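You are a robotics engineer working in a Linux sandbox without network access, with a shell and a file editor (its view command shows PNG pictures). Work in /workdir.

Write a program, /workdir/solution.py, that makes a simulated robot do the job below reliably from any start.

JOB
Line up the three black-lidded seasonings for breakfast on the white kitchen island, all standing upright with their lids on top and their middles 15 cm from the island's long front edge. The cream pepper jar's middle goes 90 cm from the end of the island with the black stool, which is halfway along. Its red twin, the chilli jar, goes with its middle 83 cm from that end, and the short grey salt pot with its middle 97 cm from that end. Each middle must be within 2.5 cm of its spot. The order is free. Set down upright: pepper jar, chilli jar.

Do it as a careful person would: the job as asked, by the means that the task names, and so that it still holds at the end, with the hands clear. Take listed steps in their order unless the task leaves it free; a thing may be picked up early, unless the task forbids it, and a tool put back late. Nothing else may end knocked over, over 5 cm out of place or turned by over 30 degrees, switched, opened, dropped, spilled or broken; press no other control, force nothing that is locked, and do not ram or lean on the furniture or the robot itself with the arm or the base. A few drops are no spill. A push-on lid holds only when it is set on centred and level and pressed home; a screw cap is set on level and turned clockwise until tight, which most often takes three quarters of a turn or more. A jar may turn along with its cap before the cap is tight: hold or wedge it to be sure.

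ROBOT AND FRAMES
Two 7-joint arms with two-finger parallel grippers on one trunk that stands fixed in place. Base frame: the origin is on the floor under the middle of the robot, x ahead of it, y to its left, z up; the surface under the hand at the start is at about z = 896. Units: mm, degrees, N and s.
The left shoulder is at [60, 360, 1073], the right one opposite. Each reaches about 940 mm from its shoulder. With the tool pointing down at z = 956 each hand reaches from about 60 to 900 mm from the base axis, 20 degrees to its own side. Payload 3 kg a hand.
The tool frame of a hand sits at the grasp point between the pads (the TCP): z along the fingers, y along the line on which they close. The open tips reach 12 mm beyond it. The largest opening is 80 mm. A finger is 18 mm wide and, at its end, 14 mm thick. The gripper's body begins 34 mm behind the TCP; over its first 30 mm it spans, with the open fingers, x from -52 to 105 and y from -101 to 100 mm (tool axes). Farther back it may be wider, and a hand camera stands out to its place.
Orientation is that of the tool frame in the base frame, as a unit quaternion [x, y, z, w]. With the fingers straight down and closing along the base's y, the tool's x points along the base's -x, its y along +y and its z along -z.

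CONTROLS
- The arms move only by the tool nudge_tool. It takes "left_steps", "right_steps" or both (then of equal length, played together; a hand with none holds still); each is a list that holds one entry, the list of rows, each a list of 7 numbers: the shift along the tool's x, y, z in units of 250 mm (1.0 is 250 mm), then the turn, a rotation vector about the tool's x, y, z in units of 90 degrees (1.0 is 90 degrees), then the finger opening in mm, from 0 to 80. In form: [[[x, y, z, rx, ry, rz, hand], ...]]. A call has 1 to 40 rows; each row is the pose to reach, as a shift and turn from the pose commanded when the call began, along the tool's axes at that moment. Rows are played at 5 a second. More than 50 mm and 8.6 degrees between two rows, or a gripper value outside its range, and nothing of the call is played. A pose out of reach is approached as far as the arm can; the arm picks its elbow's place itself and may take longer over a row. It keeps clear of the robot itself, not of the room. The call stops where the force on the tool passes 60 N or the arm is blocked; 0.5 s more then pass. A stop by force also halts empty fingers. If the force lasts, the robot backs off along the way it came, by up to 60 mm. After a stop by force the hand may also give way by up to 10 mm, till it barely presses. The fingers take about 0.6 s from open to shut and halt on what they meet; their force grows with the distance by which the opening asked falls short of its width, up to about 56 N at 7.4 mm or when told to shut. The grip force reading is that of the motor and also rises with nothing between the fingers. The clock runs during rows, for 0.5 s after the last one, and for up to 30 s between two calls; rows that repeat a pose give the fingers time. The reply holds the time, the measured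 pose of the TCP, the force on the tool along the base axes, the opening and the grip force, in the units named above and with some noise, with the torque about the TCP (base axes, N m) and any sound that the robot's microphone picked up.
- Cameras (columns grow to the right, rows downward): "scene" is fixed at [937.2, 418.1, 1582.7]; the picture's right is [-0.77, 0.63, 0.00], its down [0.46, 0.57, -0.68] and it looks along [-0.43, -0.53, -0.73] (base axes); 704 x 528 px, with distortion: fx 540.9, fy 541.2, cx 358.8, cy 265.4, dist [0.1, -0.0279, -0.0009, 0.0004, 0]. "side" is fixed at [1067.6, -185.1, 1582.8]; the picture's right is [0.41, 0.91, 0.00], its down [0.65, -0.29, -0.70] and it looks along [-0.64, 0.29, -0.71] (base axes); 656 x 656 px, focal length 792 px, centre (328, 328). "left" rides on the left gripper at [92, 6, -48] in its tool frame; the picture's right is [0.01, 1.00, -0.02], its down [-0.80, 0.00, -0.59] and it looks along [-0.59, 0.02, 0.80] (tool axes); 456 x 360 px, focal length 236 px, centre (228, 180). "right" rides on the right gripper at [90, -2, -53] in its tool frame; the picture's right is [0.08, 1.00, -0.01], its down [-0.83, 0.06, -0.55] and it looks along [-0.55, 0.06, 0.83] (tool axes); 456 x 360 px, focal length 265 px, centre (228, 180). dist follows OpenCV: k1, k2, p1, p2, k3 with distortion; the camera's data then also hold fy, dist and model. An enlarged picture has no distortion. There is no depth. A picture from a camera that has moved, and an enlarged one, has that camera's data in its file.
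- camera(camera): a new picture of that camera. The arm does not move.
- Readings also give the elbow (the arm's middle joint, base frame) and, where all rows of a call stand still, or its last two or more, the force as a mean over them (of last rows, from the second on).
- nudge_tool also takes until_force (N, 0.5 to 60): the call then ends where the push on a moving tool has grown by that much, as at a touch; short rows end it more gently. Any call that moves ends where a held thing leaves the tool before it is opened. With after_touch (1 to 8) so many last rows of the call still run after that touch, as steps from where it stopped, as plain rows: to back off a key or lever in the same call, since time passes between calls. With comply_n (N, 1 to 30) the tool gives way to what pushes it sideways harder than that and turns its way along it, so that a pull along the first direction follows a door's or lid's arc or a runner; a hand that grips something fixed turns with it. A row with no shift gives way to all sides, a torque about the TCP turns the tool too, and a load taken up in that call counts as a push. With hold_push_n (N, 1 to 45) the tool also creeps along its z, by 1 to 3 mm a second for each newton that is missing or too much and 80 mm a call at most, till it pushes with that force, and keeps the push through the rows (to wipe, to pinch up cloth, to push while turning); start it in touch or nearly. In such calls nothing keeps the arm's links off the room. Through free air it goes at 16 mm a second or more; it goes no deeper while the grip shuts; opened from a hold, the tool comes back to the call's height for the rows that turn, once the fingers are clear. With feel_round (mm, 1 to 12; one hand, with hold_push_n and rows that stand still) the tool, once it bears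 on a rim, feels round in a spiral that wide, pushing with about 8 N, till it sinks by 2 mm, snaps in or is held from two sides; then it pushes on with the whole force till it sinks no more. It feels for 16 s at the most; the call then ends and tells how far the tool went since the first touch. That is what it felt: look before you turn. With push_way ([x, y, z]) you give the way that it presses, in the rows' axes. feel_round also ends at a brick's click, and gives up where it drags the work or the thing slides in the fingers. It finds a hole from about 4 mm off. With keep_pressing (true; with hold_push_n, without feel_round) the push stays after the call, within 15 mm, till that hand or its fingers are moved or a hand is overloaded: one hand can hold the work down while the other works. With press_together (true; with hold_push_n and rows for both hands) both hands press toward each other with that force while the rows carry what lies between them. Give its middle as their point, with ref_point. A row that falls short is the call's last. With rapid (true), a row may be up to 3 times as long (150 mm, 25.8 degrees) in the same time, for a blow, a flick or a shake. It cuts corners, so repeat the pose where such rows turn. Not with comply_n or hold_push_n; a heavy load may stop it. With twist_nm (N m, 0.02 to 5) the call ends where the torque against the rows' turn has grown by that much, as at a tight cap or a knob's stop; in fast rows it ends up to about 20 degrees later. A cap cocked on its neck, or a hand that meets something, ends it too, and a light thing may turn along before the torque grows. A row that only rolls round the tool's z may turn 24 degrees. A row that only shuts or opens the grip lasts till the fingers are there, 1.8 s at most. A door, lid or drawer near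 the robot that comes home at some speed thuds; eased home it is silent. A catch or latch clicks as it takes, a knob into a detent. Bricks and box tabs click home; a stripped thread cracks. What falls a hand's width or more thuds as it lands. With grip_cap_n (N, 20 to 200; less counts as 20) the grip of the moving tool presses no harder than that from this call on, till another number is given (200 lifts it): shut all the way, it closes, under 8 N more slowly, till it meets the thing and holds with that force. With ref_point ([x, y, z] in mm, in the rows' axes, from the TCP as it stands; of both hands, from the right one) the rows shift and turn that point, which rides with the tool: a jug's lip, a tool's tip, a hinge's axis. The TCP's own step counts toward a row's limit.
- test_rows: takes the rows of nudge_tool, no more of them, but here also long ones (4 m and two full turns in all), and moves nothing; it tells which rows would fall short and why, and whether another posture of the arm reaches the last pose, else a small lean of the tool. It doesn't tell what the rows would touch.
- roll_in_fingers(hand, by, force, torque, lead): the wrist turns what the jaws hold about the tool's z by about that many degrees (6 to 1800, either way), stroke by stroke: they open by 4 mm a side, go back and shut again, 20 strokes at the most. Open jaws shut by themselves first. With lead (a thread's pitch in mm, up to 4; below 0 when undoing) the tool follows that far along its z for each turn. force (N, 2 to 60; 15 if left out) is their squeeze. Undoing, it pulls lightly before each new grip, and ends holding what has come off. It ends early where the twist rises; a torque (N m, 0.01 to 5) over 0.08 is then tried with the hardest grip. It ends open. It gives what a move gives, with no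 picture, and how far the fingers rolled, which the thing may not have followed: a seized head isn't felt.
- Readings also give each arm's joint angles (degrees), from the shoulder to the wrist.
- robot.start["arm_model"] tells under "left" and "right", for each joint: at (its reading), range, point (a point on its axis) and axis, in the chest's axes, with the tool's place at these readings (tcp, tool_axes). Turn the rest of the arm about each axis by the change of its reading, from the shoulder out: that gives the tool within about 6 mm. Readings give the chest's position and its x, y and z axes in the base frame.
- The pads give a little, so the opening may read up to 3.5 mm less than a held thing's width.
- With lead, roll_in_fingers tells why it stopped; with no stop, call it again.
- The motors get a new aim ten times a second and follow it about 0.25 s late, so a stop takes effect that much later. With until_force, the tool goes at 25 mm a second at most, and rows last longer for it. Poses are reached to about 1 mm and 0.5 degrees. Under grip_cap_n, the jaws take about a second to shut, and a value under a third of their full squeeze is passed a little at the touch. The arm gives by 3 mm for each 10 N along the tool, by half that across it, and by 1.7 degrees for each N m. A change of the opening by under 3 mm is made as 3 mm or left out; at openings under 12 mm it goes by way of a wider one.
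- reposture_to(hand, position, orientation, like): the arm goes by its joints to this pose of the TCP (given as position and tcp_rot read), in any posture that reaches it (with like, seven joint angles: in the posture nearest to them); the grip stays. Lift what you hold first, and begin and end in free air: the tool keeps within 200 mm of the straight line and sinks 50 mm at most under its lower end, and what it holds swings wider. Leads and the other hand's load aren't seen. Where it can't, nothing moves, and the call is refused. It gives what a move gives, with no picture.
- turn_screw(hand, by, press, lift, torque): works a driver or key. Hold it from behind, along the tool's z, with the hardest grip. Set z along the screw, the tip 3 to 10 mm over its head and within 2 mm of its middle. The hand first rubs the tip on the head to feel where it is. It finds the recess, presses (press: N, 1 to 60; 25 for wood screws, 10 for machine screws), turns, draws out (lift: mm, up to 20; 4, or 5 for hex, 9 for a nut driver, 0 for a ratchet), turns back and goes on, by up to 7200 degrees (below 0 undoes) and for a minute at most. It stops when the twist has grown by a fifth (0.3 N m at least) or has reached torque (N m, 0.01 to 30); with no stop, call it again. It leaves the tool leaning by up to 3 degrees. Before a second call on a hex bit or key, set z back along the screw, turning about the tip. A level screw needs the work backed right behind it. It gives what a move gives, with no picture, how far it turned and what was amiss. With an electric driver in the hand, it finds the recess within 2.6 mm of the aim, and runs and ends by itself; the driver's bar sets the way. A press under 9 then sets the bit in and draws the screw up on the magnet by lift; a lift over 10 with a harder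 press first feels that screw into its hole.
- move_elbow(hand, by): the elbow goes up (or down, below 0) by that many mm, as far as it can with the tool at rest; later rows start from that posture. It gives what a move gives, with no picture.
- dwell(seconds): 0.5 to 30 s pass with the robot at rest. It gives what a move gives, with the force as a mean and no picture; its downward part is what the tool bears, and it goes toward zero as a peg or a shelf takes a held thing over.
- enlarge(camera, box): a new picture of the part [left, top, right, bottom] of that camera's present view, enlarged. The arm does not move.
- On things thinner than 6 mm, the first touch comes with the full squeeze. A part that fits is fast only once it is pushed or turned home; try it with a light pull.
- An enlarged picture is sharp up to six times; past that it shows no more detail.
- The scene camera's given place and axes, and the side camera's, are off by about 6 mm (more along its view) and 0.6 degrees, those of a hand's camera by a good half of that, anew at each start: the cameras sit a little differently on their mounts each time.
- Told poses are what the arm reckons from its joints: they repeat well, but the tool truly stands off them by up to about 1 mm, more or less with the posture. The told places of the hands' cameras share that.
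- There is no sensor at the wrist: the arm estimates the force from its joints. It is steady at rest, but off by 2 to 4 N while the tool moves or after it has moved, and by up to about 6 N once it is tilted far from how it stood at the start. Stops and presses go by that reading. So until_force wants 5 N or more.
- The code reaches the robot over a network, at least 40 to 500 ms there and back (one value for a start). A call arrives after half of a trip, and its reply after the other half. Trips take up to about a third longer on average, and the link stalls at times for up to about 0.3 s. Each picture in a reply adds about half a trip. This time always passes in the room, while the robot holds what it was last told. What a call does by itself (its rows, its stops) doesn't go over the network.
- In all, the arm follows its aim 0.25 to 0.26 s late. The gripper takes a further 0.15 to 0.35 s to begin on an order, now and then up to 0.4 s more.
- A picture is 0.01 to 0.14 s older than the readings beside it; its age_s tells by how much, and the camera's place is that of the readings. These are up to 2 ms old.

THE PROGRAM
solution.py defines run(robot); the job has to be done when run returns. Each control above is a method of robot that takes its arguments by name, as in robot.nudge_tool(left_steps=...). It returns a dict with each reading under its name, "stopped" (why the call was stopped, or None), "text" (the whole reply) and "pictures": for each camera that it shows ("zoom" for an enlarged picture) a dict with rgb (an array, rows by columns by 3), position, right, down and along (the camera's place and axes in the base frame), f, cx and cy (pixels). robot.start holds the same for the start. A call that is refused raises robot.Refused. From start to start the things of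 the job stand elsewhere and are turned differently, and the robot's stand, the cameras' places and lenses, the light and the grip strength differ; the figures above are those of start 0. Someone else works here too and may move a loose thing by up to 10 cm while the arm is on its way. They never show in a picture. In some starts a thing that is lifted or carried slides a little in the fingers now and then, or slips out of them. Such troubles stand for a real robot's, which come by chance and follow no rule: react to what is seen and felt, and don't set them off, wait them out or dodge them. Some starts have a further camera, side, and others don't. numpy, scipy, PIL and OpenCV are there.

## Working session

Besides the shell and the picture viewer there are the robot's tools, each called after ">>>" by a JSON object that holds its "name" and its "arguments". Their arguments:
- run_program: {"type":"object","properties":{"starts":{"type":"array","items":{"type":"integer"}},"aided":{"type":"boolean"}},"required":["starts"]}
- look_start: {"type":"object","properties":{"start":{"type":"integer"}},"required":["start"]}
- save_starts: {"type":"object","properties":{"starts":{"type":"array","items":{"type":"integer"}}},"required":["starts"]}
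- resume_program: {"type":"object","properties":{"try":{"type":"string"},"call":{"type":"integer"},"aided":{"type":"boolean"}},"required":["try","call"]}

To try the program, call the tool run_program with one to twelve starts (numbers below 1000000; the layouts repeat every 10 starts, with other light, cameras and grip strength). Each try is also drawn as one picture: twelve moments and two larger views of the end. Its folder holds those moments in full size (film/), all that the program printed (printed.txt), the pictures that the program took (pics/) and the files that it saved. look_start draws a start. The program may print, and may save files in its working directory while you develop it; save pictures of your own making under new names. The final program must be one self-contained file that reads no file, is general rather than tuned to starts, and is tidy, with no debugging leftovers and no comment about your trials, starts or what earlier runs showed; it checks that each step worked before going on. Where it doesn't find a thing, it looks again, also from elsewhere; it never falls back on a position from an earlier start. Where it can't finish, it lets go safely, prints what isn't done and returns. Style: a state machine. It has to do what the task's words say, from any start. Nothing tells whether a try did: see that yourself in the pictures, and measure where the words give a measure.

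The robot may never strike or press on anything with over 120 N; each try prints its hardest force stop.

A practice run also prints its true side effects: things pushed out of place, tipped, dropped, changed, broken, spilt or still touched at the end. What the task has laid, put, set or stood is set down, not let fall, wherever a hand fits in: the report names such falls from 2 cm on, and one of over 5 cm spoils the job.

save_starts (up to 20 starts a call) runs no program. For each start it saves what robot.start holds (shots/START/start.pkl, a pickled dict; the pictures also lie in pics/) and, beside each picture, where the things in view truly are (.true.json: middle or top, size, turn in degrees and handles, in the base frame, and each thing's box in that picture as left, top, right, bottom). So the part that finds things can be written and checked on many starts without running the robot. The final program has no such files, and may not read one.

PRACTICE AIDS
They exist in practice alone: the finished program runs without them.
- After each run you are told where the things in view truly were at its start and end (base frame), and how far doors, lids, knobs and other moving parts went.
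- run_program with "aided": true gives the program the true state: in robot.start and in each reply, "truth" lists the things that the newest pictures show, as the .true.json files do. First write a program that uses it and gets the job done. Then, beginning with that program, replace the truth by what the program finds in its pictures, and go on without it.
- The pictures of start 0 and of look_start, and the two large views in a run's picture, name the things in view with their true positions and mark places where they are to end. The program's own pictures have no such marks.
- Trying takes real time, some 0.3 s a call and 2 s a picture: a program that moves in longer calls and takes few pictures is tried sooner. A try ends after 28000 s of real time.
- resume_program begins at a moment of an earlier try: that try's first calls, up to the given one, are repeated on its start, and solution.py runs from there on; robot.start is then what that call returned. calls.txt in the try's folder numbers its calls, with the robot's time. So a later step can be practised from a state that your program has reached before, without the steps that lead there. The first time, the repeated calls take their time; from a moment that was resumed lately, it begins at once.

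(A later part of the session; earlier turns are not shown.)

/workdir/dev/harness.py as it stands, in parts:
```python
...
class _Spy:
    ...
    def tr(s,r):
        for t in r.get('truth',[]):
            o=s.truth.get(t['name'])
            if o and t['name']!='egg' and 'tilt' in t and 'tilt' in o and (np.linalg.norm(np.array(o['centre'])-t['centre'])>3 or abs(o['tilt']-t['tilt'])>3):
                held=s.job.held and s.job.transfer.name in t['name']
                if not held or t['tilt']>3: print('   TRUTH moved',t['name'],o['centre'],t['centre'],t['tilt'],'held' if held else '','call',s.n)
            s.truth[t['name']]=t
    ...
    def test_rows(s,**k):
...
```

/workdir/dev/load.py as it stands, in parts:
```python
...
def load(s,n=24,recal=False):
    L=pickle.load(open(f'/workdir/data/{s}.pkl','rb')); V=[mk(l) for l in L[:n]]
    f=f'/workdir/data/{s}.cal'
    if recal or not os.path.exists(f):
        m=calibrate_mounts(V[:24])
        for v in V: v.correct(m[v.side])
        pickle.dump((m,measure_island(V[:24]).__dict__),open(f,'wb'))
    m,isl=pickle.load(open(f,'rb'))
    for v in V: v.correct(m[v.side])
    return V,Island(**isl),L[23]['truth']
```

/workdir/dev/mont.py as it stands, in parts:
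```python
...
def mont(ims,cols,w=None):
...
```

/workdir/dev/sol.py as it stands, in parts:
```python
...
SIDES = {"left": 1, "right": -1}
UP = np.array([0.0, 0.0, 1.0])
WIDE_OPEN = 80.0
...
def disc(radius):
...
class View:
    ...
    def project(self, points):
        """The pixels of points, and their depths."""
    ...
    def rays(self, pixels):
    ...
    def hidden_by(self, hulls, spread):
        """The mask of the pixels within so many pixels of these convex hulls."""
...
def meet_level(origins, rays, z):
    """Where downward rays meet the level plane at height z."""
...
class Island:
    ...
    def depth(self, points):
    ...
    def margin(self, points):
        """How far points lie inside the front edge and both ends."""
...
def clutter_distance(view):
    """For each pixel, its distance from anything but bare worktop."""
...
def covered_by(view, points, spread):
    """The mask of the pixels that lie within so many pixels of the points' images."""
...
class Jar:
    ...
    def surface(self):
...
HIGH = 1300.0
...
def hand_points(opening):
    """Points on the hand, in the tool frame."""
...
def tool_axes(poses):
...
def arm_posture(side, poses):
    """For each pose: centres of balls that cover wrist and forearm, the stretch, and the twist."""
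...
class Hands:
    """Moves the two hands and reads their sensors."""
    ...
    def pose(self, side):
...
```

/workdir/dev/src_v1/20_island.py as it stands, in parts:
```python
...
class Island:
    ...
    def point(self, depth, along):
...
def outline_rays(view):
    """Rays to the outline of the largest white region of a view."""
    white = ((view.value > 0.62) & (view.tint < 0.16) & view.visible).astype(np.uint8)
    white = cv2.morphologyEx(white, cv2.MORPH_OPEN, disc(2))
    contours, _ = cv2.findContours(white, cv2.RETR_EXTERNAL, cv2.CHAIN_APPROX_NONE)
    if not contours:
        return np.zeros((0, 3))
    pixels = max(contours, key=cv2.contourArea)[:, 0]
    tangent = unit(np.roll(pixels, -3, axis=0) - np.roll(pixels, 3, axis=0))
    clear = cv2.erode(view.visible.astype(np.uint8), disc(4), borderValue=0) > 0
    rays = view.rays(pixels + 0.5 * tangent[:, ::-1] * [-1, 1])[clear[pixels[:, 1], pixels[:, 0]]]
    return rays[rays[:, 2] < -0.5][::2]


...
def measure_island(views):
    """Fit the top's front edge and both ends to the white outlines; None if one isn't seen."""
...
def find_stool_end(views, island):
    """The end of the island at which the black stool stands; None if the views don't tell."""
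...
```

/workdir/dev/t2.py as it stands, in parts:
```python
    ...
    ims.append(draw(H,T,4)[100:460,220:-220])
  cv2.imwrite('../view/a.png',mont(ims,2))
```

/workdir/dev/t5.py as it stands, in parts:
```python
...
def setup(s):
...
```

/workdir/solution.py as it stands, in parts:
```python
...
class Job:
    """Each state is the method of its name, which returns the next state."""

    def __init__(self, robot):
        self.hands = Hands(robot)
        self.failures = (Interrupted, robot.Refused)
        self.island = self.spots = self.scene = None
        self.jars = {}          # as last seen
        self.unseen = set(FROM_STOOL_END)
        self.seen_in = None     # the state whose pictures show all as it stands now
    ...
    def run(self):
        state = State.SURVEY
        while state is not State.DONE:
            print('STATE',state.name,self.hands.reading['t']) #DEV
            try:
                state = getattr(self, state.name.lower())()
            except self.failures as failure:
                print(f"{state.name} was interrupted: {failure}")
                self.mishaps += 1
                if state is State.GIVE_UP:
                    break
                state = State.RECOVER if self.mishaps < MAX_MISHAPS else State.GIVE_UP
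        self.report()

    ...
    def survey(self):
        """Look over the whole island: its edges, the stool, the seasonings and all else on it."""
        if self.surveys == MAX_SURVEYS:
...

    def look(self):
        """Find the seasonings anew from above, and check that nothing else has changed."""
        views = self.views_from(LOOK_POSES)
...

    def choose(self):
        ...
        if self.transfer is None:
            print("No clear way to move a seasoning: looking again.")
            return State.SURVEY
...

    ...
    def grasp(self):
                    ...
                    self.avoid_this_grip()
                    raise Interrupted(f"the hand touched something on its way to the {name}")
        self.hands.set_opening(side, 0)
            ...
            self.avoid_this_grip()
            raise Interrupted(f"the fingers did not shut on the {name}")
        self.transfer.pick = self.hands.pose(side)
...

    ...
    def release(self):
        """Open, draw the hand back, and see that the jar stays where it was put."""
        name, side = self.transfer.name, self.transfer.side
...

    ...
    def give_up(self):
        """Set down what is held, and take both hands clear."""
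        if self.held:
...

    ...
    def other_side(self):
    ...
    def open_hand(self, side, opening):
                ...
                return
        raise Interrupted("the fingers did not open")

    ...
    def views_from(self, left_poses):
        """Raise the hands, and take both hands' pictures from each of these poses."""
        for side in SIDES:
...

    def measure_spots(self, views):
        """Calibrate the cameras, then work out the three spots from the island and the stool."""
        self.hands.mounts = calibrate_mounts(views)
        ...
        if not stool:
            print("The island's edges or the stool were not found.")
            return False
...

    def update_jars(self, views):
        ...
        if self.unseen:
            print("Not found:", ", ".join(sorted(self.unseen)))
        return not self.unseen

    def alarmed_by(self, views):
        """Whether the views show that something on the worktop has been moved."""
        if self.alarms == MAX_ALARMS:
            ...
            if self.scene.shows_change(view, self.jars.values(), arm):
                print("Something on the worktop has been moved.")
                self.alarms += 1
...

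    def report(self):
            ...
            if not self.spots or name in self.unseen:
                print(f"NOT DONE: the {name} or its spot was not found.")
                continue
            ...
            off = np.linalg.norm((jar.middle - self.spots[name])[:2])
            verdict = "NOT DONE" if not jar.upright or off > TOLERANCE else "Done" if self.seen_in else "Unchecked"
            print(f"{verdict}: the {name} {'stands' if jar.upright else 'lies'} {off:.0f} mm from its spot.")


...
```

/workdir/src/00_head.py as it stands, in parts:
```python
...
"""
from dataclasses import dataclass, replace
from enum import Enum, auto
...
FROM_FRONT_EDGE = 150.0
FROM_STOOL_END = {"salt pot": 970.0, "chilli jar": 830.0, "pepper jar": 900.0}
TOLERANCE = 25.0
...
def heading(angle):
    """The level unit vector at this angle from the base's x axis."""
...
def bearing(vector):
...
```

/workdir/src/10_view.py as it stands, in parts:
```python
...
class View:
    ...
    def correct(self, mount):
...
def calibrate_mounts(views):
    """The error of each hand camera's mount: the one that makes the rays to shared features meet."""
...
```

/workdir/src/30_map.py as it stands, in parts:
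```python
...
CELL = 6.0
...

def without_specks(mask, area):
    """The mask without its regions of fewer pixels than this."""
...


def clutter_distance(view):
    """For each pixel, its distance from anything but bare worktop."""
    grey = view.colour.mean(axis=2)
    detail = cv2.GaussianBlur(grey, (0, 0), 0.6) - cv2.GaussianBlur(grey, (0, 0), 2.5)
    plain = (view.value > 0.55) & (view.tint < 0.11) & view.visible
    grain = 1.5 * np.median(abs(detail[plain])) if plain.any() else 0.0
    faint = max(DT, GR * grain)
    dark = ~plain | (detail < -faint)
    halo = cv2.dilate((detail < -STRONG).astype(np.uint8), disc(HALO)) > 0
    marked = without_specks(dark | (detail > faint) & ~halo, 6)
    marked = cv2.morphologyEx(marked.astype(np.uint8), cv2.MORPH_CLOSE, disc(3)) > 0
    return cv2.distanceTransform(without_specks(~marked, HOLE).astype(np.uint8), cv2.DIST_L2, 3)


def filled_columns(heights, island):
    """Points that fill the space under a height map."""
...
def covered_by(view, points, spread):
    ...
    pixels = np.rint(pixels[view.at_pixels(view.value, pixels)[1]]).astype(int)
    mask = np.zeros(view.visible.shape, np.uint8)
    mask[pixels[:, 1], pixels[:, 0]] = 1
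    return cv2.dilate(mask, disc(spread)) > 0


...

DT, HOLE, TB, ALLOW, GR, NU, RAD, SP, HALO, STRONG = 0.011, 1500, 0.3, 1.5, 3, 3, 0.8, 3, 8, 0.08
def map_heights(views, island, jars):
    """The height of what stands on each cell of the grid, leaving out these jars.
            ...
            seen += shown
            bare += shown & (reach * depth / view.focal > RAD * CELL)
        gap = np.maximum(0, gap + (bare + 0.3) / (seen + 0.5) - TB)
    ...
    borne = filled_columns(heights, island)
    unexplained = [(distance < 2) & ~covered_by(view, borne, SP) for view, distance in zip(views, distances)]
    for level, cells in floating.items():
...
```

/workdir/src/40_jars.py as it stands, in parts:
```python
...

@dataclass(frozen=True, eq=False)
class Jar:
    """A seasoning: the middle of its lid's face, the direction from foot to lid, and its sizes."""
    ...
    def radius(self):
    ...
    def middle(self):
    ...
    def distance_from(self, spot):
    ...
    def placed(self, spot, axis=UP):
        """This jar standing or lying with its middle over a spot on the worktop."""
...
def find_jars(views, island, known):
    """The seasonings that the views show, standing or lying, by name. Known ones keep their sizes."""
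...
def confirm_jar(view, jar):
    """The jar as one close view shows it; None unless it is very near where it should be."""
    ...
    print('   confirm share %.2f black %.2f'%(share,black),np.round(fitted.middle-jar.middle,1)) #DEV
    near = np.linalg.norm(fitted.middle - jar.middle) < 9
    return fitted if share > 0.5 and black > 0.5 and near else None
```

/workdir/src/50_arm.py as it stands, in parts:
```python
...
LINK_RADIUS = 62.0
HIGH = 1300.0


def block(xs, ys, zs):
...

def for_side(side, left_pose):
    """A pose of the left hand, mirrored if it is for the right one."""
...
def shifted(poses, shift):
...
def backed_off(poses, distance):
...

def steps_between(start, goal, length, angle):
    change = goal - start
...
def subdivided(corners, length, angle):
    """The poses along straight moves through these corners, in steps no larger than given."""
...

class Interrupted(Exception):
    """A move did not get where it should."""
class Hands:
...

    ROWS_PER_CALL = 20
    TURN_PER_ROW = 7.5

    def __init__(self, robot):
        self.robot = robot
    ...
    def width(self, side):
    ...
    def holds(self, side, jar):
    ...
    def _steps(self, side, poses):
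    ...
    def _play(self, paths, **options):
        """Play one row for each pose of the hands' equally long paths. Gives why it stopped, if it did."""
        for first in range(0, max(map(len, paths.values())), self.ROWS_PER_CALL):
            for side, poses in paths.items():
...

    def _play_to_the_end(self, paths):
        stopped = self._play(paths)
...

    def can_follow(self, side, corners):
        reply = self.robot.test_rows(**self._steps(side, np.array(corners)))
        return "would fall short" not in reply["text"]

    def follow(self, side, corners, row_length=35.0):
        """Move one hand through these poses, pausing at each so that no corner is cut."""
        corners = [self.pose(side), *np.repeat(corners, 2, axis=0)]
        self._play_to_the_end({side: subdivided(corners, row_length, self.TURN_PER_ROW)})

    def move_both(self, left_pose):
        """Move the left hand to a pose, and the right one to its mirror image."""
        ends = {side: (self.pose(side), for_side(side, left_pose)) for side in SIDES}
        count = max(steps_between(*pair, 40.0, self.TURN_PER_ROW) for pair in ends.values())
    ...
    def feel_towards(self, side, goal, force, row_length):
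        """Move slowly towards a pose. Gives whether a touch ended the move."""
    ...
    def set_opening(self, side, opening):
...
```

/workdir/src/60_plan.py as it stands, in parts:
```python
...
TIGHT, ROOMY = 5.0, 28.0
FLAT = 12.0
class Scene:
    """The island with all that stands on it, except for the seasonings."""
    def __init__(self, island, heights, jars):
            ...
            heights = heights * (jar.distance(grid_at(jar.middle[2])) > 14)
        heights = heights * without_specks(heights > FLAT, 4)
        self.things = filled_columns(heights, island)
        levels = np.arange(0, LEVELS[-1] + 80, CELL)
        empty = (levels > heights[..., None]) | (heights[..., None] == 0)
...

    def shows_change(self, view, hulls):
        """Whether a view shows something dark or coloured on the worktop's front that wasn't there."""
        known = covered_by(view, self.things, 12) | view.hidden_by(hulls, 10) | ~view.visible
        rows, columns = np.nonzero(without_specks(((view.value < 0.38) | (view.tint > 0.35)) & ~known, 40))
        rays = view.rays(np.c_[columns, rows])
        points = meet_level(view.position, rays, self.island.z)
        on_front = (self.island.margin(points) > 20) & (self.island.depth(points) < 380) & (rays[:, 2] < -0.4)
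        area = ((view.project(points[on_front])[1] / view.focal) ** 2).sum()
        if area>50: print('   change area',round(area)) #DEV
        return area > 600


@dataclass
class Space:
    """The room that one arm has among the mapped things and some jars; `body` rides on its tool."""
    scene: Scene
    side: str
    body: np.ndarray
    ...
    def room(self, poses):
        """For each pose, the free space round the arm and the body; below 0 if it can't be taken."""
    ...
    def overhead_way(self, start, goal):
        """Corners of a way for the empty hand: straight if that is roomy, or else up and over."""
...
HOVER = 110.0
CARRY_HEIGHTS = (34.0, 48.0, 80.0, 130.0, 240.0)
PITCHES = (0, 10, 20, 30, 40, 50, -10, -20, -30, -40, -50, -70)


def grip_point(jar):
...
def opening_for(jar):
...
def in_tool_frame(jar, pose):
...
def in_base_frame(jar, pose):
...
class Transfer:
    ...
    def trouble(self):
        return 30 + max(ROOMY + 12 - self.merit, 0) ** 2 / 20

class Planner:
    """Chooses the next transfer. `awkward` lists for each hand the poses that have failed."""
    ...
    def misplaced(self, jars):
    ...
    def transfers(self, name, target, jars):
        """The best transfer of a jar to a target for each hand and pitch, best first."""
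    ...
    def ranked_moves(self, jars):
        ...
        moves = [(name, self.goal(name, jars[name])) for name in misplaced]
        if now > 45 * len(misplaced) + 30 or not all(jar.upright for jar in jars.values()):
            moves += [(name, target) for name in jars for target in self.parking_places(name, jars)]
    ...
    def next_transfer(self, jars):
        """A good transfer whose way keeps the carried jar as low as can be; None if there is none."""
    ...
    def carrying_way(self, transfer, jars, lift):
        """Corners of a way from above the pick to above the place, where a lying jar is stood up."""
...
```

View /workdir/view/a.png

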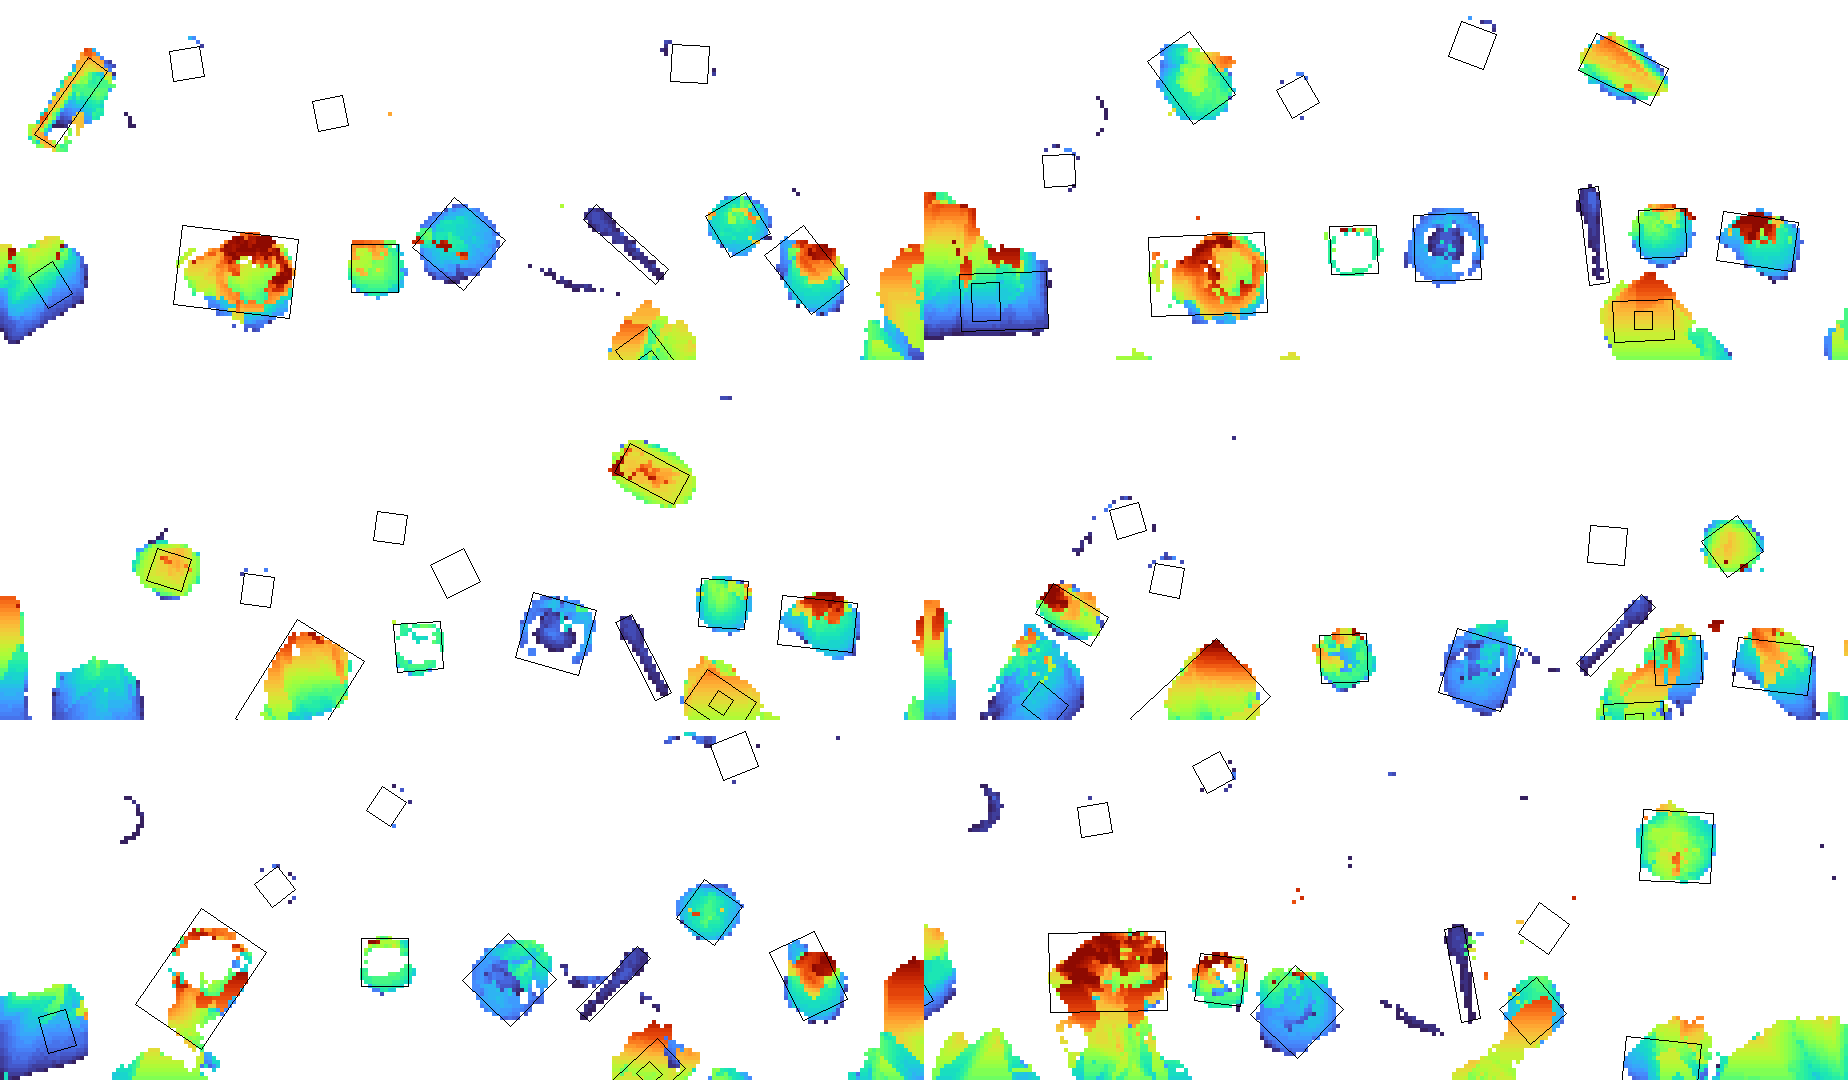

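```bash
cd /workdir/dev && cat > t8.py <<'E'
from t5 import *
def pose_of(r,side):
    h=Hands.__new__(Hands); h.reading=r; return h.pose(side)
ims=[]
for s in map(int,sys.argv[1:]):
    S,J,spots,T=setup(s); V,I,_=load(s,400); L=pickle.load(open(f'/workdir/data/{s}.pkl','rb')); res={0:[],1:[]}
    for v,l in list(zip(V,L))[24:]:
        tr=l['truth']; jars=[]
        if any(t.get('tilt',0)>5 for n,t in tr.items() if 'pepper' in n or 'chilli' in n): continue
        for n,j in J.items():
            t=[t for m,t in tr.items() if n in m][0]; jars.append(replace(j,top=np.array(t['centre'])+j.height/2*UP))
        other=[x for x in SIDES if x!=v.side][0]; pose=pose_of(l['read'],other)
        balls = arm_posture(other, pose)[0][:, None] + 90 * np.array(list(product((-1, 1), repeat=3)))
        arm = [pose[:3] + hand_points(WIDE_OPEN) @ tool_axes(pose).T, *balls] if pose[2] < HIGH - 40 else []
        known=covered_by(v,S.things,12)|v.hidden_by(arm+[j.surface() for j in jars],14)|(cv2.dilate(np.uint8(~v.visible),disc(6))>0)
        m=cv2.morphologyEx(np.uint8((clutter_distance(v)==0)&~known),cv2.MORPH_OPEN,disc(4))>0
        rows,cols=np.nonzero(m); rays=v.rays(np.c_[cols,rows]); P=meet_level(v.position,rays,I.z)
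        ok=(I.margin(P)>20)&(I.depth(P)<380)&(rays[:,2]<-0.4); area=((v.project(P[ok])[1]/v.focal)**2).sum()
        res[int(v.position[2]>1250)].append(round(area))
        im=v.rgb.copy(); im[known]//=2; im[rows[ok],cols[ok]]=(255,0,0); ims.append((area,im[...,::-1]))
    print(s,'low',sorted(res[0])[-4:],'high',sorted(res[1])[-4:])
ims.sort(key=lambda a:-a[0]); cv2.imwrite('../view/a.png',mont([i for _,i in ims[:24:3]],4,400))
E
python3 t8.py 20 21 22 23 24 25 26 27 28 29
```

```text
20 low [309, 422, 609, 977] high [0, 28, 185, 188]
21 low [718, 740, 772, 4536] high [0, 0, 0, 0]
22 low [97, 157, 221, 236] high [0, 0, 0, 0]
23 low [0, 0, 39, 111] high [0]
24 low [812, 1295, 1457, 1488] high [0, 0, 0, 0]
25 low [0, 26, 56, 95] high [0, 0, 0, 0]
26 low [249, 263, 347, 616] high [787, 871, 1068, 1071]
27 low [2051, 2348, 3090, 6671] high [251, 363, 481, 694]
28 low [112, 131, 480, 634] high [193, 194, 463, 823]
29 low [66, 76, 114, 304] high [19, 37, 389, 518]
```

View /workdir/view/a.png

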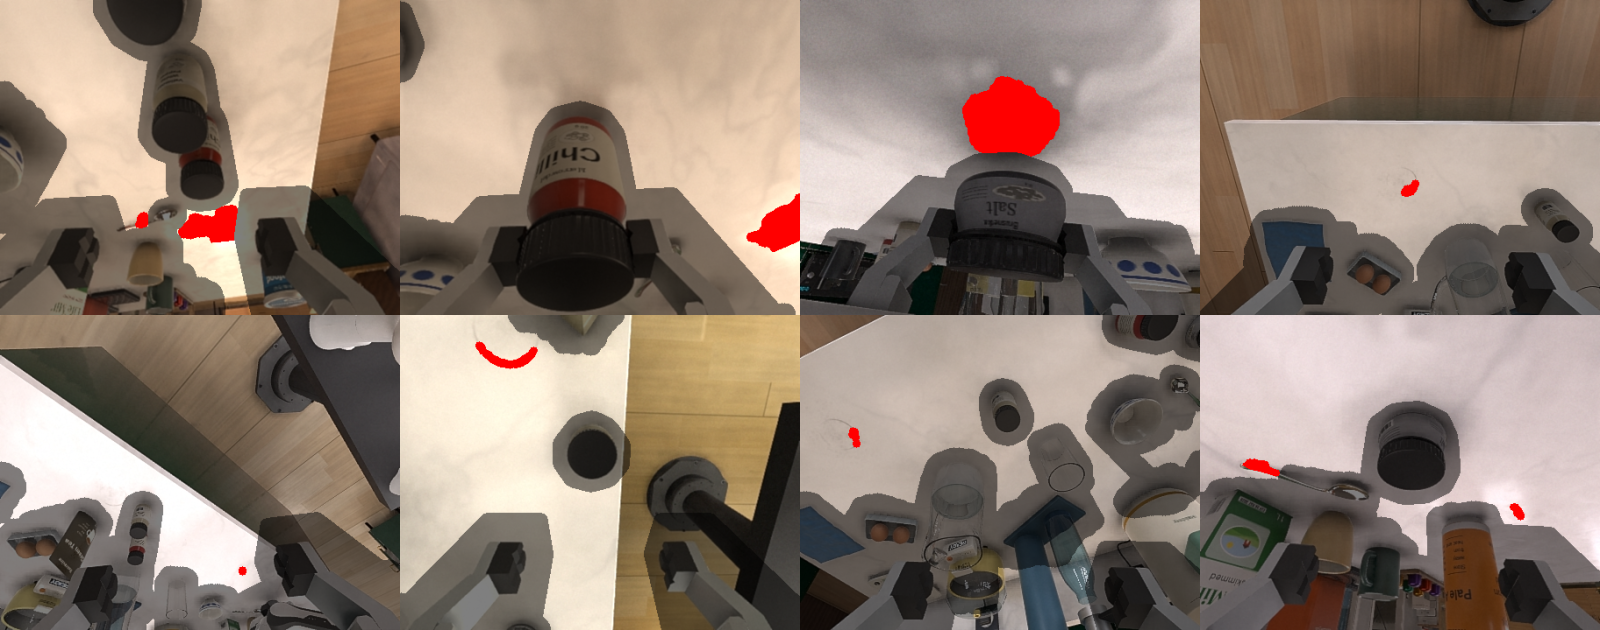

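```bash
cd /workdir && python3 - <<'E'
def sub(f,a,b,n=1):
    s=open(f).read(); assert a in s,(f,a); open(f,'w').write(s.replace(a,b))
def between(f,a,b,new):
    s=open(f).read(); i=s.index(a); j=s.index(b,i); open(f,'w').write(s[:i]+new+s[j:])
f='src/60_plan.py'
sub(f,'''        heights = heights * without_specks(heights > FLAT, 4)
        self.things = filled_columns(heights, island)
''','''        self.marks = filled_columns(heights, island)
        heights = heights * without_specks(heights > FLAT, 5)
''')
between(f,'    def shows_change','@dataclass\nclass Space','''    def shows_change(self, view, hulls):
        """Whether a view shows something on the worktop's front that neither map nor hulls explain."""
        new = ~(covered_by(view, self.marks, 12) | view.hidden_by(hulls, 14) | grown(~view.visible, 6))
        strange = without_specks(((view.value < 0.38) | (view.tint > 0.35)) & new, 40)
        if view.position[2] > HIGH - 40:
            # Faint things count only from high up, where the hand's shadow is soft.
            strange |= without_lines((clutter_distance(view) == 0) & new, 4)
        rays = view.rays(np.argwhere(strange)[:, ::-1])
        points = meet_level(view.position, rays[rays[:, 2] < -0.4], self.island.z)
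        points = points[(self.island.margin(points) > 20) & (self.island.depth(points) < 380)]
        area = ((view.project(points)[1] / view.focal) ** 2).sum()
        self.area=area #DEV
        if area>200: print('   change area',view.side,round(area)) #DEV
        return area > 800


''')
sub(f,'if now > 45 * len(misplaced) + 30 or','if now > TRANSFER_TROUBLE * (len(misplaced) + 1.3) or')
sub(f,'return 30 + max(ROOMY','return TRANSFER_TROUBLE + max(ROOMY')
sub(f,'-50, -70)\n','-50, -70)\nTRANSFER_TROUBLE = 25.0\n')

f='src/30_map.py'
between(f,'def without_specks','def filled_columns','''def clutter_distance(view):
    """For each pixel, its distance from anything but bare worktop."""
    grey = view.colour.mean(axis=2)
    detail = cv2.GaussianBlur(grey, (0, 0), 0.6) - cv2.GaussianBlur(grey, (0, 0), 2.5)
    plain = (view.value > 0.55) & (view.tint < 0.11) & view.visible
    grain = max(0.011, 4.5 * np.median(abs(detail[plain]))) if plain.any() else 0.0
    halo = grown(detail < -0.08, 8)
    marked = without_specks(~plain | (detail < -grain) | ((detail > grain) & ~halo), 6)
    bare = without_specks(without_lines(~marked, 3), 1500)
    return cv2.distanceTransform(bare.astype(np.uint8), cv2.DIST_L2, 3)


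''')
between(f,'DT, HOLE','def map_heights','')
sub(f,'RAD * CELL','0.8 * CELL'); sub(f,'- TB)','- 0.3)'); sub(f,'ALLOW','1.5'); sub(f,'borne, SP','borne, 3'); sub(f,'>= NU','>= 3')
sub(f,'''    mask = np.zeros(view.visible.shape, np.uint8)
    mask[pixels[:, 1], pixels[:, 0]] = 1
    return cv2.dilate(mask, disc(spread)) > 0
''','''    mask = np.zeros_like(view.visible)
    mask[pixels[:, 1], pixels[:, 0]] = True
    return grown(mask, spread)
''')
s=open('src/00_head.py').read()
open('src/00_head.py','w').write(s+'''def grown(mask, radius):
    return cv2.dilate(mask.astype(np.uint8), disc(radius)) > 0


def without_lines(mask, radius):
    """The mask without the parts that are too thin for a disc of this radius."""
    return grown(~grown(~mask, radius), radius)


def without_specks(mask, area):
    """The mask without its regions of fewer pixels than this."""
    _, labels, stats, _ = cv2.connectedComponentsWithStats(mask.astype(np.uint8), connectivity=4)
    return mask & (stats[labels, cv2.CC_STAT_AREA] >= area)


''')
sub('src/10_view.py','return cv2.dilate(mask, disc(spread)) > 0','return grown(mask, spread)')
sub('src/20_island.py','''    white = ((view.value > 0.62) & (view.tint < 0.16) & view.visible).astype(np.uint8)
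    white = cv2.morphologyEx(white, cv2.MORPH_OPEN, disc(2))
    contours, _ = cv2.findContours(white, ''','''    white = without_lines((view.value > 0.62) & (view.tint < 0.16) & view.visible, 2)
    contours, _ = cv2.findContours(white.astype(np.uint8), ''')
sub('src/40_jars.py','near = np.linalg.norm(fitted.middle - jar.middle) < 9','near = np.linalg.norm(fitted.top - jar.top) < 9')

f='src/50_arm.py'
sub(f,'''class Interrupted''','''def paced(corners, row_length):
    """One pose for each row of a move through these corners, with a pause so that none is cut."""
    distinct = [goal for start, goal in zip(corners, corners[1:-1]) if np.linalg.norm(goal - start) > 1]
    return subdivided([corners[0], *np.repeat([*distinct, corners[-1]], 2, axis=0)], row_length, TURN_PER_ROW)


class Interrupted''')
sub(f,'''    ROWS_PER_CALL = 20
    TURN_PER_ROW = 7.5

''','')
sub(f,'self.ROWS_PER_CALL','ROWS_PER_CALL'); sub(f,'self.TURN_PER_ROW','TURN_PER_ROW')
sub(f,'HIGH = 1300.0\n','HIGH = 1300.0\nROWS_PER_CALL, TURN_PER_ROW = 20, 7.5\n')
sub(f,'_play_to_the_end','play')
sub(f,'''    def play(self, paths):
''','''    def play(self, paths):
        """Play the hands' paths to their ends."""
''')
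between(f,'    def can_follow','    def move_both','''    def can_follow(self, side, corners):
        """Whether the arm would reach all these poses in turn."""
        poses = subdivided([self.pose(side), *corners], np.inf, 120.0)[:40]
        try:
            return "would fall short" not in self.robot.test_rows(**self._steps(side, poses))["text"]
        except self.robot.Refused:
            return False

    def follow(self, side, corners, row_length=35.0):
        self.play({side: paced([self.pose(side), *corners], row_length)})

''')
E
cat > src/70_job.py <<'E'
# --------------------------------------------------------------------------- the state machine

# Poses of the left hand, high above all that stands on the island; the right hand mirrors them.
SURVEY_POSES = np.array([(x, y, HIGH, *turn) for x, y, *turn in (
    (540, 200, 0, -10, 0), (540, 480, 0, -10, 0), (540, 720, 25, 0, 0), (650, 680, 90, 0, -15),
    (780, 440, 90, 0, -28), (720, 280, 90, -10, -15), (690, 180, 45, 0, -14), (700, 600, -90, -10, 15),
    (720, 380, -90, 0, 15), (780, 260, -120, -14, 24), (770, 520, -160, -25, 4), (770, 180, -180, -25, 0))])
LOOK_POSES = np.array([(x, y, HIGH, *turn) for x, y, *turn in (
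    (540, 480, 0, -10, 0), (710, 430, -70, 0, 15), (690, 180, 20, 6, -8), (540, 200, 0, -10, 0))])
REST_POSE = (450, 520, HIGH, -50, 0, 0)
SURVEY_SHIFTS = ((0, 0, 0), (-45, 50, -10), (-90, 20, 25))

MAX_SURVEYS, MAX_PLANS, MAX_GRASPS, MAX_ALARMS, MAX_MISHAPS = 10, 50, 18, 4, 16


class State(Enum):
    SURVEY = auto()
    LOOK = auto()
    CHOOSE = auto()
    APPROACH = auto()
    GRASP = auto()
    CARRY = auto()
    TURN_BACK = auto()
    SET_DOWN = auto()
    RELEASE = auto()
    RECOVER = auto()
    GIVE_UP = auto()
    DONE = auto()


class Job:
    """Each state is the method of its name, which returns the next state."""

    def __init__(self, robot):
        self.hands = Hands(robot)
        self.failures = (Interrupted, robot.Refused)
        self.island = self.spots = self.scene = None
        self.jars = {}          # the seasonings, where they were last seen
        self.shapes = {}        # the same, kept for their sizes when they are out of sight
        self.checked = False    # whether nothing has been touched since the last look from above
        self.transfer = None
        self.held = None        # the jar in the hand, in the tool frame
        self.trail = []         # the poses through which it has been carried
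        self.awkward = {side: [] for side in SIDES}
        self.surveys = self.searches = self.plans = self.grasps = self.alarms = self.mishaps = 0

    def run(self):
        state = State.SURVEY
        while state is not State.DONE:
            print('STATE',state.name,self.hands.reading['t']) #DEV
            try:
                state = getattr(self, state.name.lower())()
            except self.failures as failure:
                print(f"{state.name} was interrupted: {failure}")
                self.mishaps += 1
                if state is State.GIVE_UP:
                    break
                state = State.RECOVER if self.mishaps < MAX_MISHAPS else State.GIVE_UP
        self.report()

    # The states.

    def survey(self):
        """Look over the whole island: its edges, the stool, the seasonings and all else on it."""
        if self.surveys == MAX_SURVEYS:
            return State.GIVE_UP
        shift = SURVEY_SHIFTS[self.surveys % len(SURVEY_SHIFTS)]
        self.surveys += 1
        views = self.views_from(shifted(SURVEY_POSES, shift))
        if not (self.spots or self.measure_spots(views)) or not self.update_jars(views):
            return State.SURVEY
        jars = self.jars.values()
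        self.scene = Scene(self.island, map_heights(views, self.island, jars), jars)
        return State.CHOOSE

    def look(self):
        """Find the seasonings anew from above, and check that nothing else has changed."""
        views = self.views_from(LOOK_POSES)
        return State.CHOOSE if self.update_jars(views) and not self.alarmed_by(views) else State.SURVEY

    def choose(self):
        """End once the seasonings are seen in place; otherwise plan the next transfer."""
        planner = Planner(self.scene, self.spots, self.awkward)
        if not planner.misplaced(self.jars):
            return State.DONE if self.checked else State.LOOK
        if self.plans == MAX_PLANS or self.grasps == MAX_GRASPS:
            return State.GIVE_UP
        self.plans += 1
        self.transfer = planner.next_transfer(self.jars)
        if self.transfer is None:
            print("No clear way to move a seasoning: looking again.")
            return State.SURVEY
        t=self.transfer; print('   plan',t.name,t.side,t.pick[:5].astype(int),t.place[:5].astype(int),round(t.merit,1)) #DEV
        return State.APPROACH

    def approach(self):
        """Take the other hand out of the way and, if the arm can do the transfer, this one above the jar."""
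        transfer, side = self.transfer, self.transfer.side
        self.rest(other_side(side))
        way = self.way_to(side, backed_off(transfer.pick, HOVER))
        onward = [*transfer.way, transfer.place, backed_off(transfer.place, HOVER)]
        for pose, corners in ((transfer.pick, []), (transfer.place, onward)):
            if not self.hands.can_follow(side, [*way, transfer.pick, *corners]):
                self.awkward[side].append(pose)
                return State.CHOOSE
        self.checked = False
        self.hands.follow(side, way)
        self.open_hand(side, transfer.target)
        return State.GRASP

    def grasp(self):
        """Go down round the lid in stages, finding it anew before each, and shut the fingers."""
        transfer, name, side = self.transfer, self.transfer.name, self.transfer.side
        self.grasps += 1
        for distance in (42.0, 0.0):
            view = self.hands.look(side)
            jar = confirm_jar(view, self.jars[name])
            if jar is None or self.alarmed_by([view]):
                self.fail_grasp(f"the {name} or something near it is not as last seen")
            self.jars[name] = jar
            transfer.pick = np.r_[grip_point(jar), transfer.pick[3:]]
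            if self.hands.feel_towards(side, backed_off(transfer.pick, distance), 10, 5.0):
                self.fail_grasp(f"the hand touched something on its way to the {name}")
        self.hands.set_opening(side, 0)
        if not self.hands.holds(side, self.jars[name]):
            self.fail_grasp(f"the fingers did not shut on the {name}")
        transfer.pick = self.hands.pose(side)
        self.held, self.trail = in_tool_frame(self.jars[name], transfer.pick), []
        return State.CARRY

    def carry(self):
        """Lift the jar and carry it slowly in short legs, checking the grip and the way after each."""
        side, way = self.transfer.side, self.transfer.way
        path = paced(way, 12.0)
        for leg in (paced([self.transfer.pick, way[0]], 8.0), *np.array_split(path, len(path) // 16 + 1)):
            self.hands.play({side: leg})
            self.trail.extend(leg if self.trail else leg[-1:])
            self.check_hold()
            if self.alarmed_by([self.hands.look(each) for each in SIDES]):
                return State.TURN_BACK
        return State.SET_DOWN

    def turn_back(self):
        """Take the held jar back along its way, to where it was picked up."""
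        trail, self.trail = self.trail, []
        self.transfer.place = self.transfer.pick
        if trail:
            side = self.transfer.side
            self.hands.play({side: subdivided([self.hands.pose(side), *trail[::-1]], 15.0, TURN_PER_ROW)})
        return State.SET_DOWN

    def set_down(self):
        """Lower the jar till it is felt to stand: at the worktop's height, or twice at the same one."""
        side, place = self.transfer.side, self.transfer.place
        previous = np.inf
        for _ in range(6):
            pose = self.hands.pose(side)
            touched = self.hands.feel_towards(side, shifted(pose, (place[2] - 10 - pose[2]) * UP), 6, 2.0)
            self.check_hold()
            above = self.hands.pose(side)[2] - place[2]
            print('   touch',touched,round(above,1)) #DEV
            if touched and (above < 3 or previous - above < 1.5):
                return State.RELEASE
            previous = above
        raise Interrupted(f"the {self.transfer.name} was not felt to stand")

    def release(self):
        """Open, draw the hand back, and see that the jar stays where it was put."""
        name, side = self.transfer.name, self.transfer.side
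        put = self.jars[name]
        put = put.placed(np.r_[put.middle[:2], self.island.z], UP if put.upright else heading(bearing(put.axis)))
        self.open_hand(side, put)
        self.hands.follow(side, [backed_off(self.hands.pose(side), HOVER)], 14.0)
        seen = confirm_jar(self.hands.look(side), put)
        self.jars[name] = seen or put
        return State.CHOOSE if seen else State.LOOK

    def recover(self):
        """After a mishap: take back what is still held, or else free the hand and look again."""
        self.checked = False
        if self.held and self.hands.holds(self.transfer.side, self.held):
            return State.TURN_BACK
        self.let_go()
        return State.LOOK if self.scene else State.SURVEY

    def give_up(self):
        """Set down what is held, and take both hands clear."""
        if self.held:
            with suppress(*self.failures):
                self.set_down()
        self.let_go()
        for side in SIDES:
            self.rest(side)
        return State.DONE

    # What the states share.

    def fail_grasp(self, reason):
        self.awkward[self.transfer.side].append(self.transfer.pick)
        raise Interrupted(reason)

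    def check_hold(self):
        name, side = self.transfer.name, self.transfer.side
        if not self.hands.holds(side, self.held):
            raise Interrupted(f"the {name} left the fingers")
        self.jars[name] = in_base_frame(self.held, self.hands.pose(side))

    def open_hand(self, side, jar):
        for _ in range(3):
            self.hands.set_opening(side, opening_for(jar))
            if self.hands.width(side) > opening_for(jar) - 5:
                self.held = None
                return
        raise Interrupted("the fingers did not open")

    def let_go(self):
        """Open the working hand and, if it is down among the things, draw it back along its fingers."""
        if self.transfer:
            side = self.transfer.side
            self.open_hand(side, self.transfer.target)
            pose = self.hands.pose(side)
            if pose[2] < self.island.z + 140:
                self.hands.follow(side, [backed_off(pose, 70.0)], 12.0)

    def way_to(self, side, goal):
        """Corners of a way for an empty hand: over what is mapped, or high up while nothing is."""
        start = self.hands.pose(side)
        if not self.scene:
            return [shifted(start, np.clip(HIGH - 50 - start[2], 0, 120) * UP), goal]
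        space = Space(self.scene, side, hand_points(self.hands.width(side)), tuple(self.jars.values()))
        w=space.overhead_way(start, goal); print('   travel',side,round(w[1][2]-w[0][2]),round(w[2][2]-w[3][2]),round(space.room(subdivided(w,6,3)).min())) #DEV
        return space.overhead_way(start, goal)[1:]

    def rest(self, side):
        goal = for_side(side, REST_POSE)
        if np.linalg.norm(goal - self.hands.pose(side)) > 5:
            self.hands.follow(side, self.way_to(side, goal))

    def views_from(self, left_poses):
        """Raise the hands, and take both hands' pictures from each of these poses."""
        for side in SIDES:
            if self.hands.pose(side)[2] < HIGH - 40:
                self.hands.follow(side, self.way_to(side, for_side(side, left_poses[0])))
        views = []
        for pose in left_poses:
            self.hands.move_both(pose)
            views += [self.hands.look(side) for side in SIDES]
        return views

    def measure_spots(self, views):
        """Calibrate the cameras, then work out the three spots from the island and the stool."""
        self.hands.mounts = calibrate_mounts(views)
        for view in views:
            view.correct(self.hands.mounts[view.side])
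        self.island = measure_island(views)
        stool = self.island and find_stool_end(views, self.island)
        if not stool:
            print("The island's edges or the stool were not found.")
            return False
        self.spots = {name: self.island.point(FROM_FRONT_EDGE, self.island.ends[stool] - SIDES[stool] * distance)
                      for name, distance in FROM_STOOL_END.items()}
        return True

    def update_jars(self, views):
        """Find the seasonings. False while one is missing that is still worth another search."""
        self.jars = find_jars(views, self.island, self.shapes)
        self.shapes.update(self.jars)
        self.checked = True
        missing = FROM_STOOL_END.keys() - self.jars.keys()
        self.searches = self.searches + 1 if missing else 0
        if missing:
            print("Not found:", ", ".join(sorted(missing)))
        return not missing or self.searches > len(SURVEY_SHIFTS)

    def alarmed_by(self, views):
        """Whether the views show that something on the worktop has been moved."""
        if self.alarms == MAX_ALARMS:
            return False
        jars = [jar.surface() for jar in self.jars.values()]
        for view in views:
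            side = other_side(view.side)
            pose = self.hands.pose(side)
            if self.scene.shows_change(view, jars + (arm_hulls(side, pose) if pose[2] < HIGH - 40 else [])):
                print("Something on the worktop has been moved.")
                self.alarms += 1
                return True
        return False

    def report(self):
        for name in FROM_STOOL_END:
            if name not in self.jars:
                print(f"NOT DONE: the {name} or its spot was not found.")
                continue
            jar = self.jars[name]
            off = jar.distance_from(self.spots[name])
            verdict = "NOT DONE" if not jar.upright or off > TOLERANCE else "Done" if self.checked else "Unchecked"
            print(f"{verdict}: the {name} {'stands' if jar.upright else 'lies'} {off:.0f} mm from its spot.")


def run(robot):
    Job(robot).run()
E
python3 - <<'E'
def sub(f,a,b,n=1):
    s=open(f).read(); assert a in s,(f,a); open(f,'w').write(s.replace(a,b))
sub('/workdir/src/00_head.py','from dataclasses','from contextlib import suppress\nfrom dataclasses')
f='/workdir/src/50_arm.py'
sub(f,'def for_side(','''def other_side(side):
    return "right" if side == "left" else "left"


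def for_side(''')
sub(f,'def steps_between(','''def arm_hulls(side, pose):
    """Sets of points whose convex hulls cover the hand and the forearm."""
    corners = 1.5 * LINK_RADIUS * np.array(list(product((-1, 1), repeat=3)))
    hand = pose[:3] + hand_points(WIDE_OPEN) @ tool_axes(pose).T
    return [hand, *(centre + corners for centre in arm_posture(side, pose)[0])]


def steps_between(''')
sub('/workdir/dev/harness.py',"if not held or t['tilt']>3:","if not held or abs(o['tilt']-t['tilt'])>3:")
E
cat > dev/pre_lay.py <<'E'
def _prelude(job,spy):
    """Lay one tall jar on its side at a random free place, then start afresh."""
    job.survey(); rng=np.random.default_rng(int(spy.start['left_position'][0]*1000+spy.start['pictures']['left']['rgb'].sum())%2**31)
    name=['pepper jar','chilli jar'][rng.integers(2)]; I=job.island; mid=job.spots['pepper jar']@I.leftward
    def do(make):
        for k in range(150):
            P=Planner(job.scene,job.spots,job.awkward); ts=P.transfers(name,make(),job.jars)
            if not ts or ts[0].merit<5: continue
            t=ts[0]; t.way=P.carrying_way(t,job.jars,34.) or P.carrying_way(t,job.jars,80.)
            if not t.way: continue
            job.transfer=t; st=State.APPROACH; print('   PRE',t.side,t.pick.astype(int),t.place.astype(int)); g=job.grasps
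            while st is not State.CHOOSE:
                try: st=getattr(job,st.name.lower())()
                except job.failures as e: print('PRE fail',e); st=State.RECOVER; g=job.grasps
            if job.grasps>g: return
    make=lambda: job.jars[name].placed(I.point(rng.uniform(70,240),mid+rng.uniform(-400,150)),heading(rng.uniform(0,360)))
    do(make); do(make)
    for s in SIDES: job.rest(s)
    print('=== PRELUDE OVER',name,job.jars[name].middle.astype(int),round(bearing(job.jars[name].axis)))
    job.awkward={s:[] for s in SIDES}; job.plans=job.grasps=job.mishaps=job.alarms=0
    survey=job.survey
    def first(): job.survey=survey; return State.LOOK
    job.survey=first
E
dev/build.sh dev dev/pre_lay.py; python3 -m pyflakes solution.py 2>&1 | head
```

```text
1451 solution.py
python3.13: No module named pyflakes
```

>>> {"name": "run_program", "arguments": {"starts": [30,36], "aided": true}}

```text
start 30: the program ran to its end; ended at 502 s after 332 calls; force stops 0; side effects: none; picture: runs/009_start30/film.png
truly, at the start (base frame, mm): white pepper jar middle [606.0, -83.0, 941.0], turned 87.0 degrees; island front top [690.0, 18.0, 896.0], turned -178.0 degrees; chilli jar middle [631.0, -208.0, 941.0], turned -67.0 degrees; salt pot middle [704.0, 195.0, 916.0], turned 41.0 degrees; teaspoon middle [887.0, 299.0, 904.0], turned 129.0 degrees; used capsule bowl middle [905.0, 112.0, 922.0], turned 155.0 degrees
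truly, at the end (base frame, mm): white pepper jar middle [716.0, 17.0, 941.0], turned 102.0 degrees; island front top [690.0, 18.0, 896.0], turned -178.0 degrees; chilli jar middle [714.0, 88.0, 941.0], turned -145.0 degrees; salt pot middle [718.0, -53.0, 916.0], turned 40.0 degrees
truly, parts that move: boil key slides from 0 (shut) to 2 (open) mm: -0 at the start, -0 to -0 on the way, -0 at the end; pour key slides from 0 (shut) to 2 (open) mm: -0 at the start, -0 to -0 on the way, -0 at the end; sealing collar slides from 0 (shut) to 34 (open) mm: 0 at the start, 0 to 0 on the way, 0 at the end; egg steamer start key slides from 0 (shut) to 2 (open) mm: -0 at the start, -0 to -0 on the way, -0 at the end

start 36: the program ran to its end; ended at 426 s after 261 calls; force stops 0; side effects: none; picture: runs/009_start36/film.png
truly, at the start (base frame, mm): white pepper jar middle [761.0, -169.0, 940.0], turned 168.0 degrees; island front top [684.0, 8.0, 894.0], turned -180.0 degrees; chilli jar middle [624.0, -150.0, 940.0], turned 115.0 degrees; salt pot middle [773.0, 208.0, 914.0], turned -1.0 degrees; teaspoon middle [895.0, 203.0, 901.0], turned -141.0 degrees; used capsule bowl middle [886.0, 69.0, 920.0], turned 145.0 degrees; water jug middle [915.0, -356.0, 999.0], turned -63.0 degrees
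truly, at the end (base frame, mm): white pepper jar middle [708.0, 9.0, 940.0], turned -168.0 degrees; island front top [684.0, 8.0, 894.0], turned -180.0 degrees; chilli jar middle [707.0, 77.0, 940.0], turned 115.0 degrees; salt pot middle [710.0, -62.0, 914.0], turned -45.0 degrees
truly, parts that move: boil key slides from 0 (shut) to 2 (open) mm: -0 at the start, -0 to -0 on the way, -0 at the end; pour key slides from 0 (shut) to 2 (open) mm: -0 at the start, -0 to -0 on the way, -0 at the end; sealing collar slides from 0 (shut) to 34 (open) mm: 0 at the start, 0 to 0 on the way, 0 at the end; capsule lid turns from 0 (shut) to 105 (open) degrees: -0 at the start, -0 to -0 on the way, -0 at the end; egg steamer start key slides from 0 (shut) to 2 (open) mm: -0 at the start, -0 to -0 on the way, -0 at the end
```

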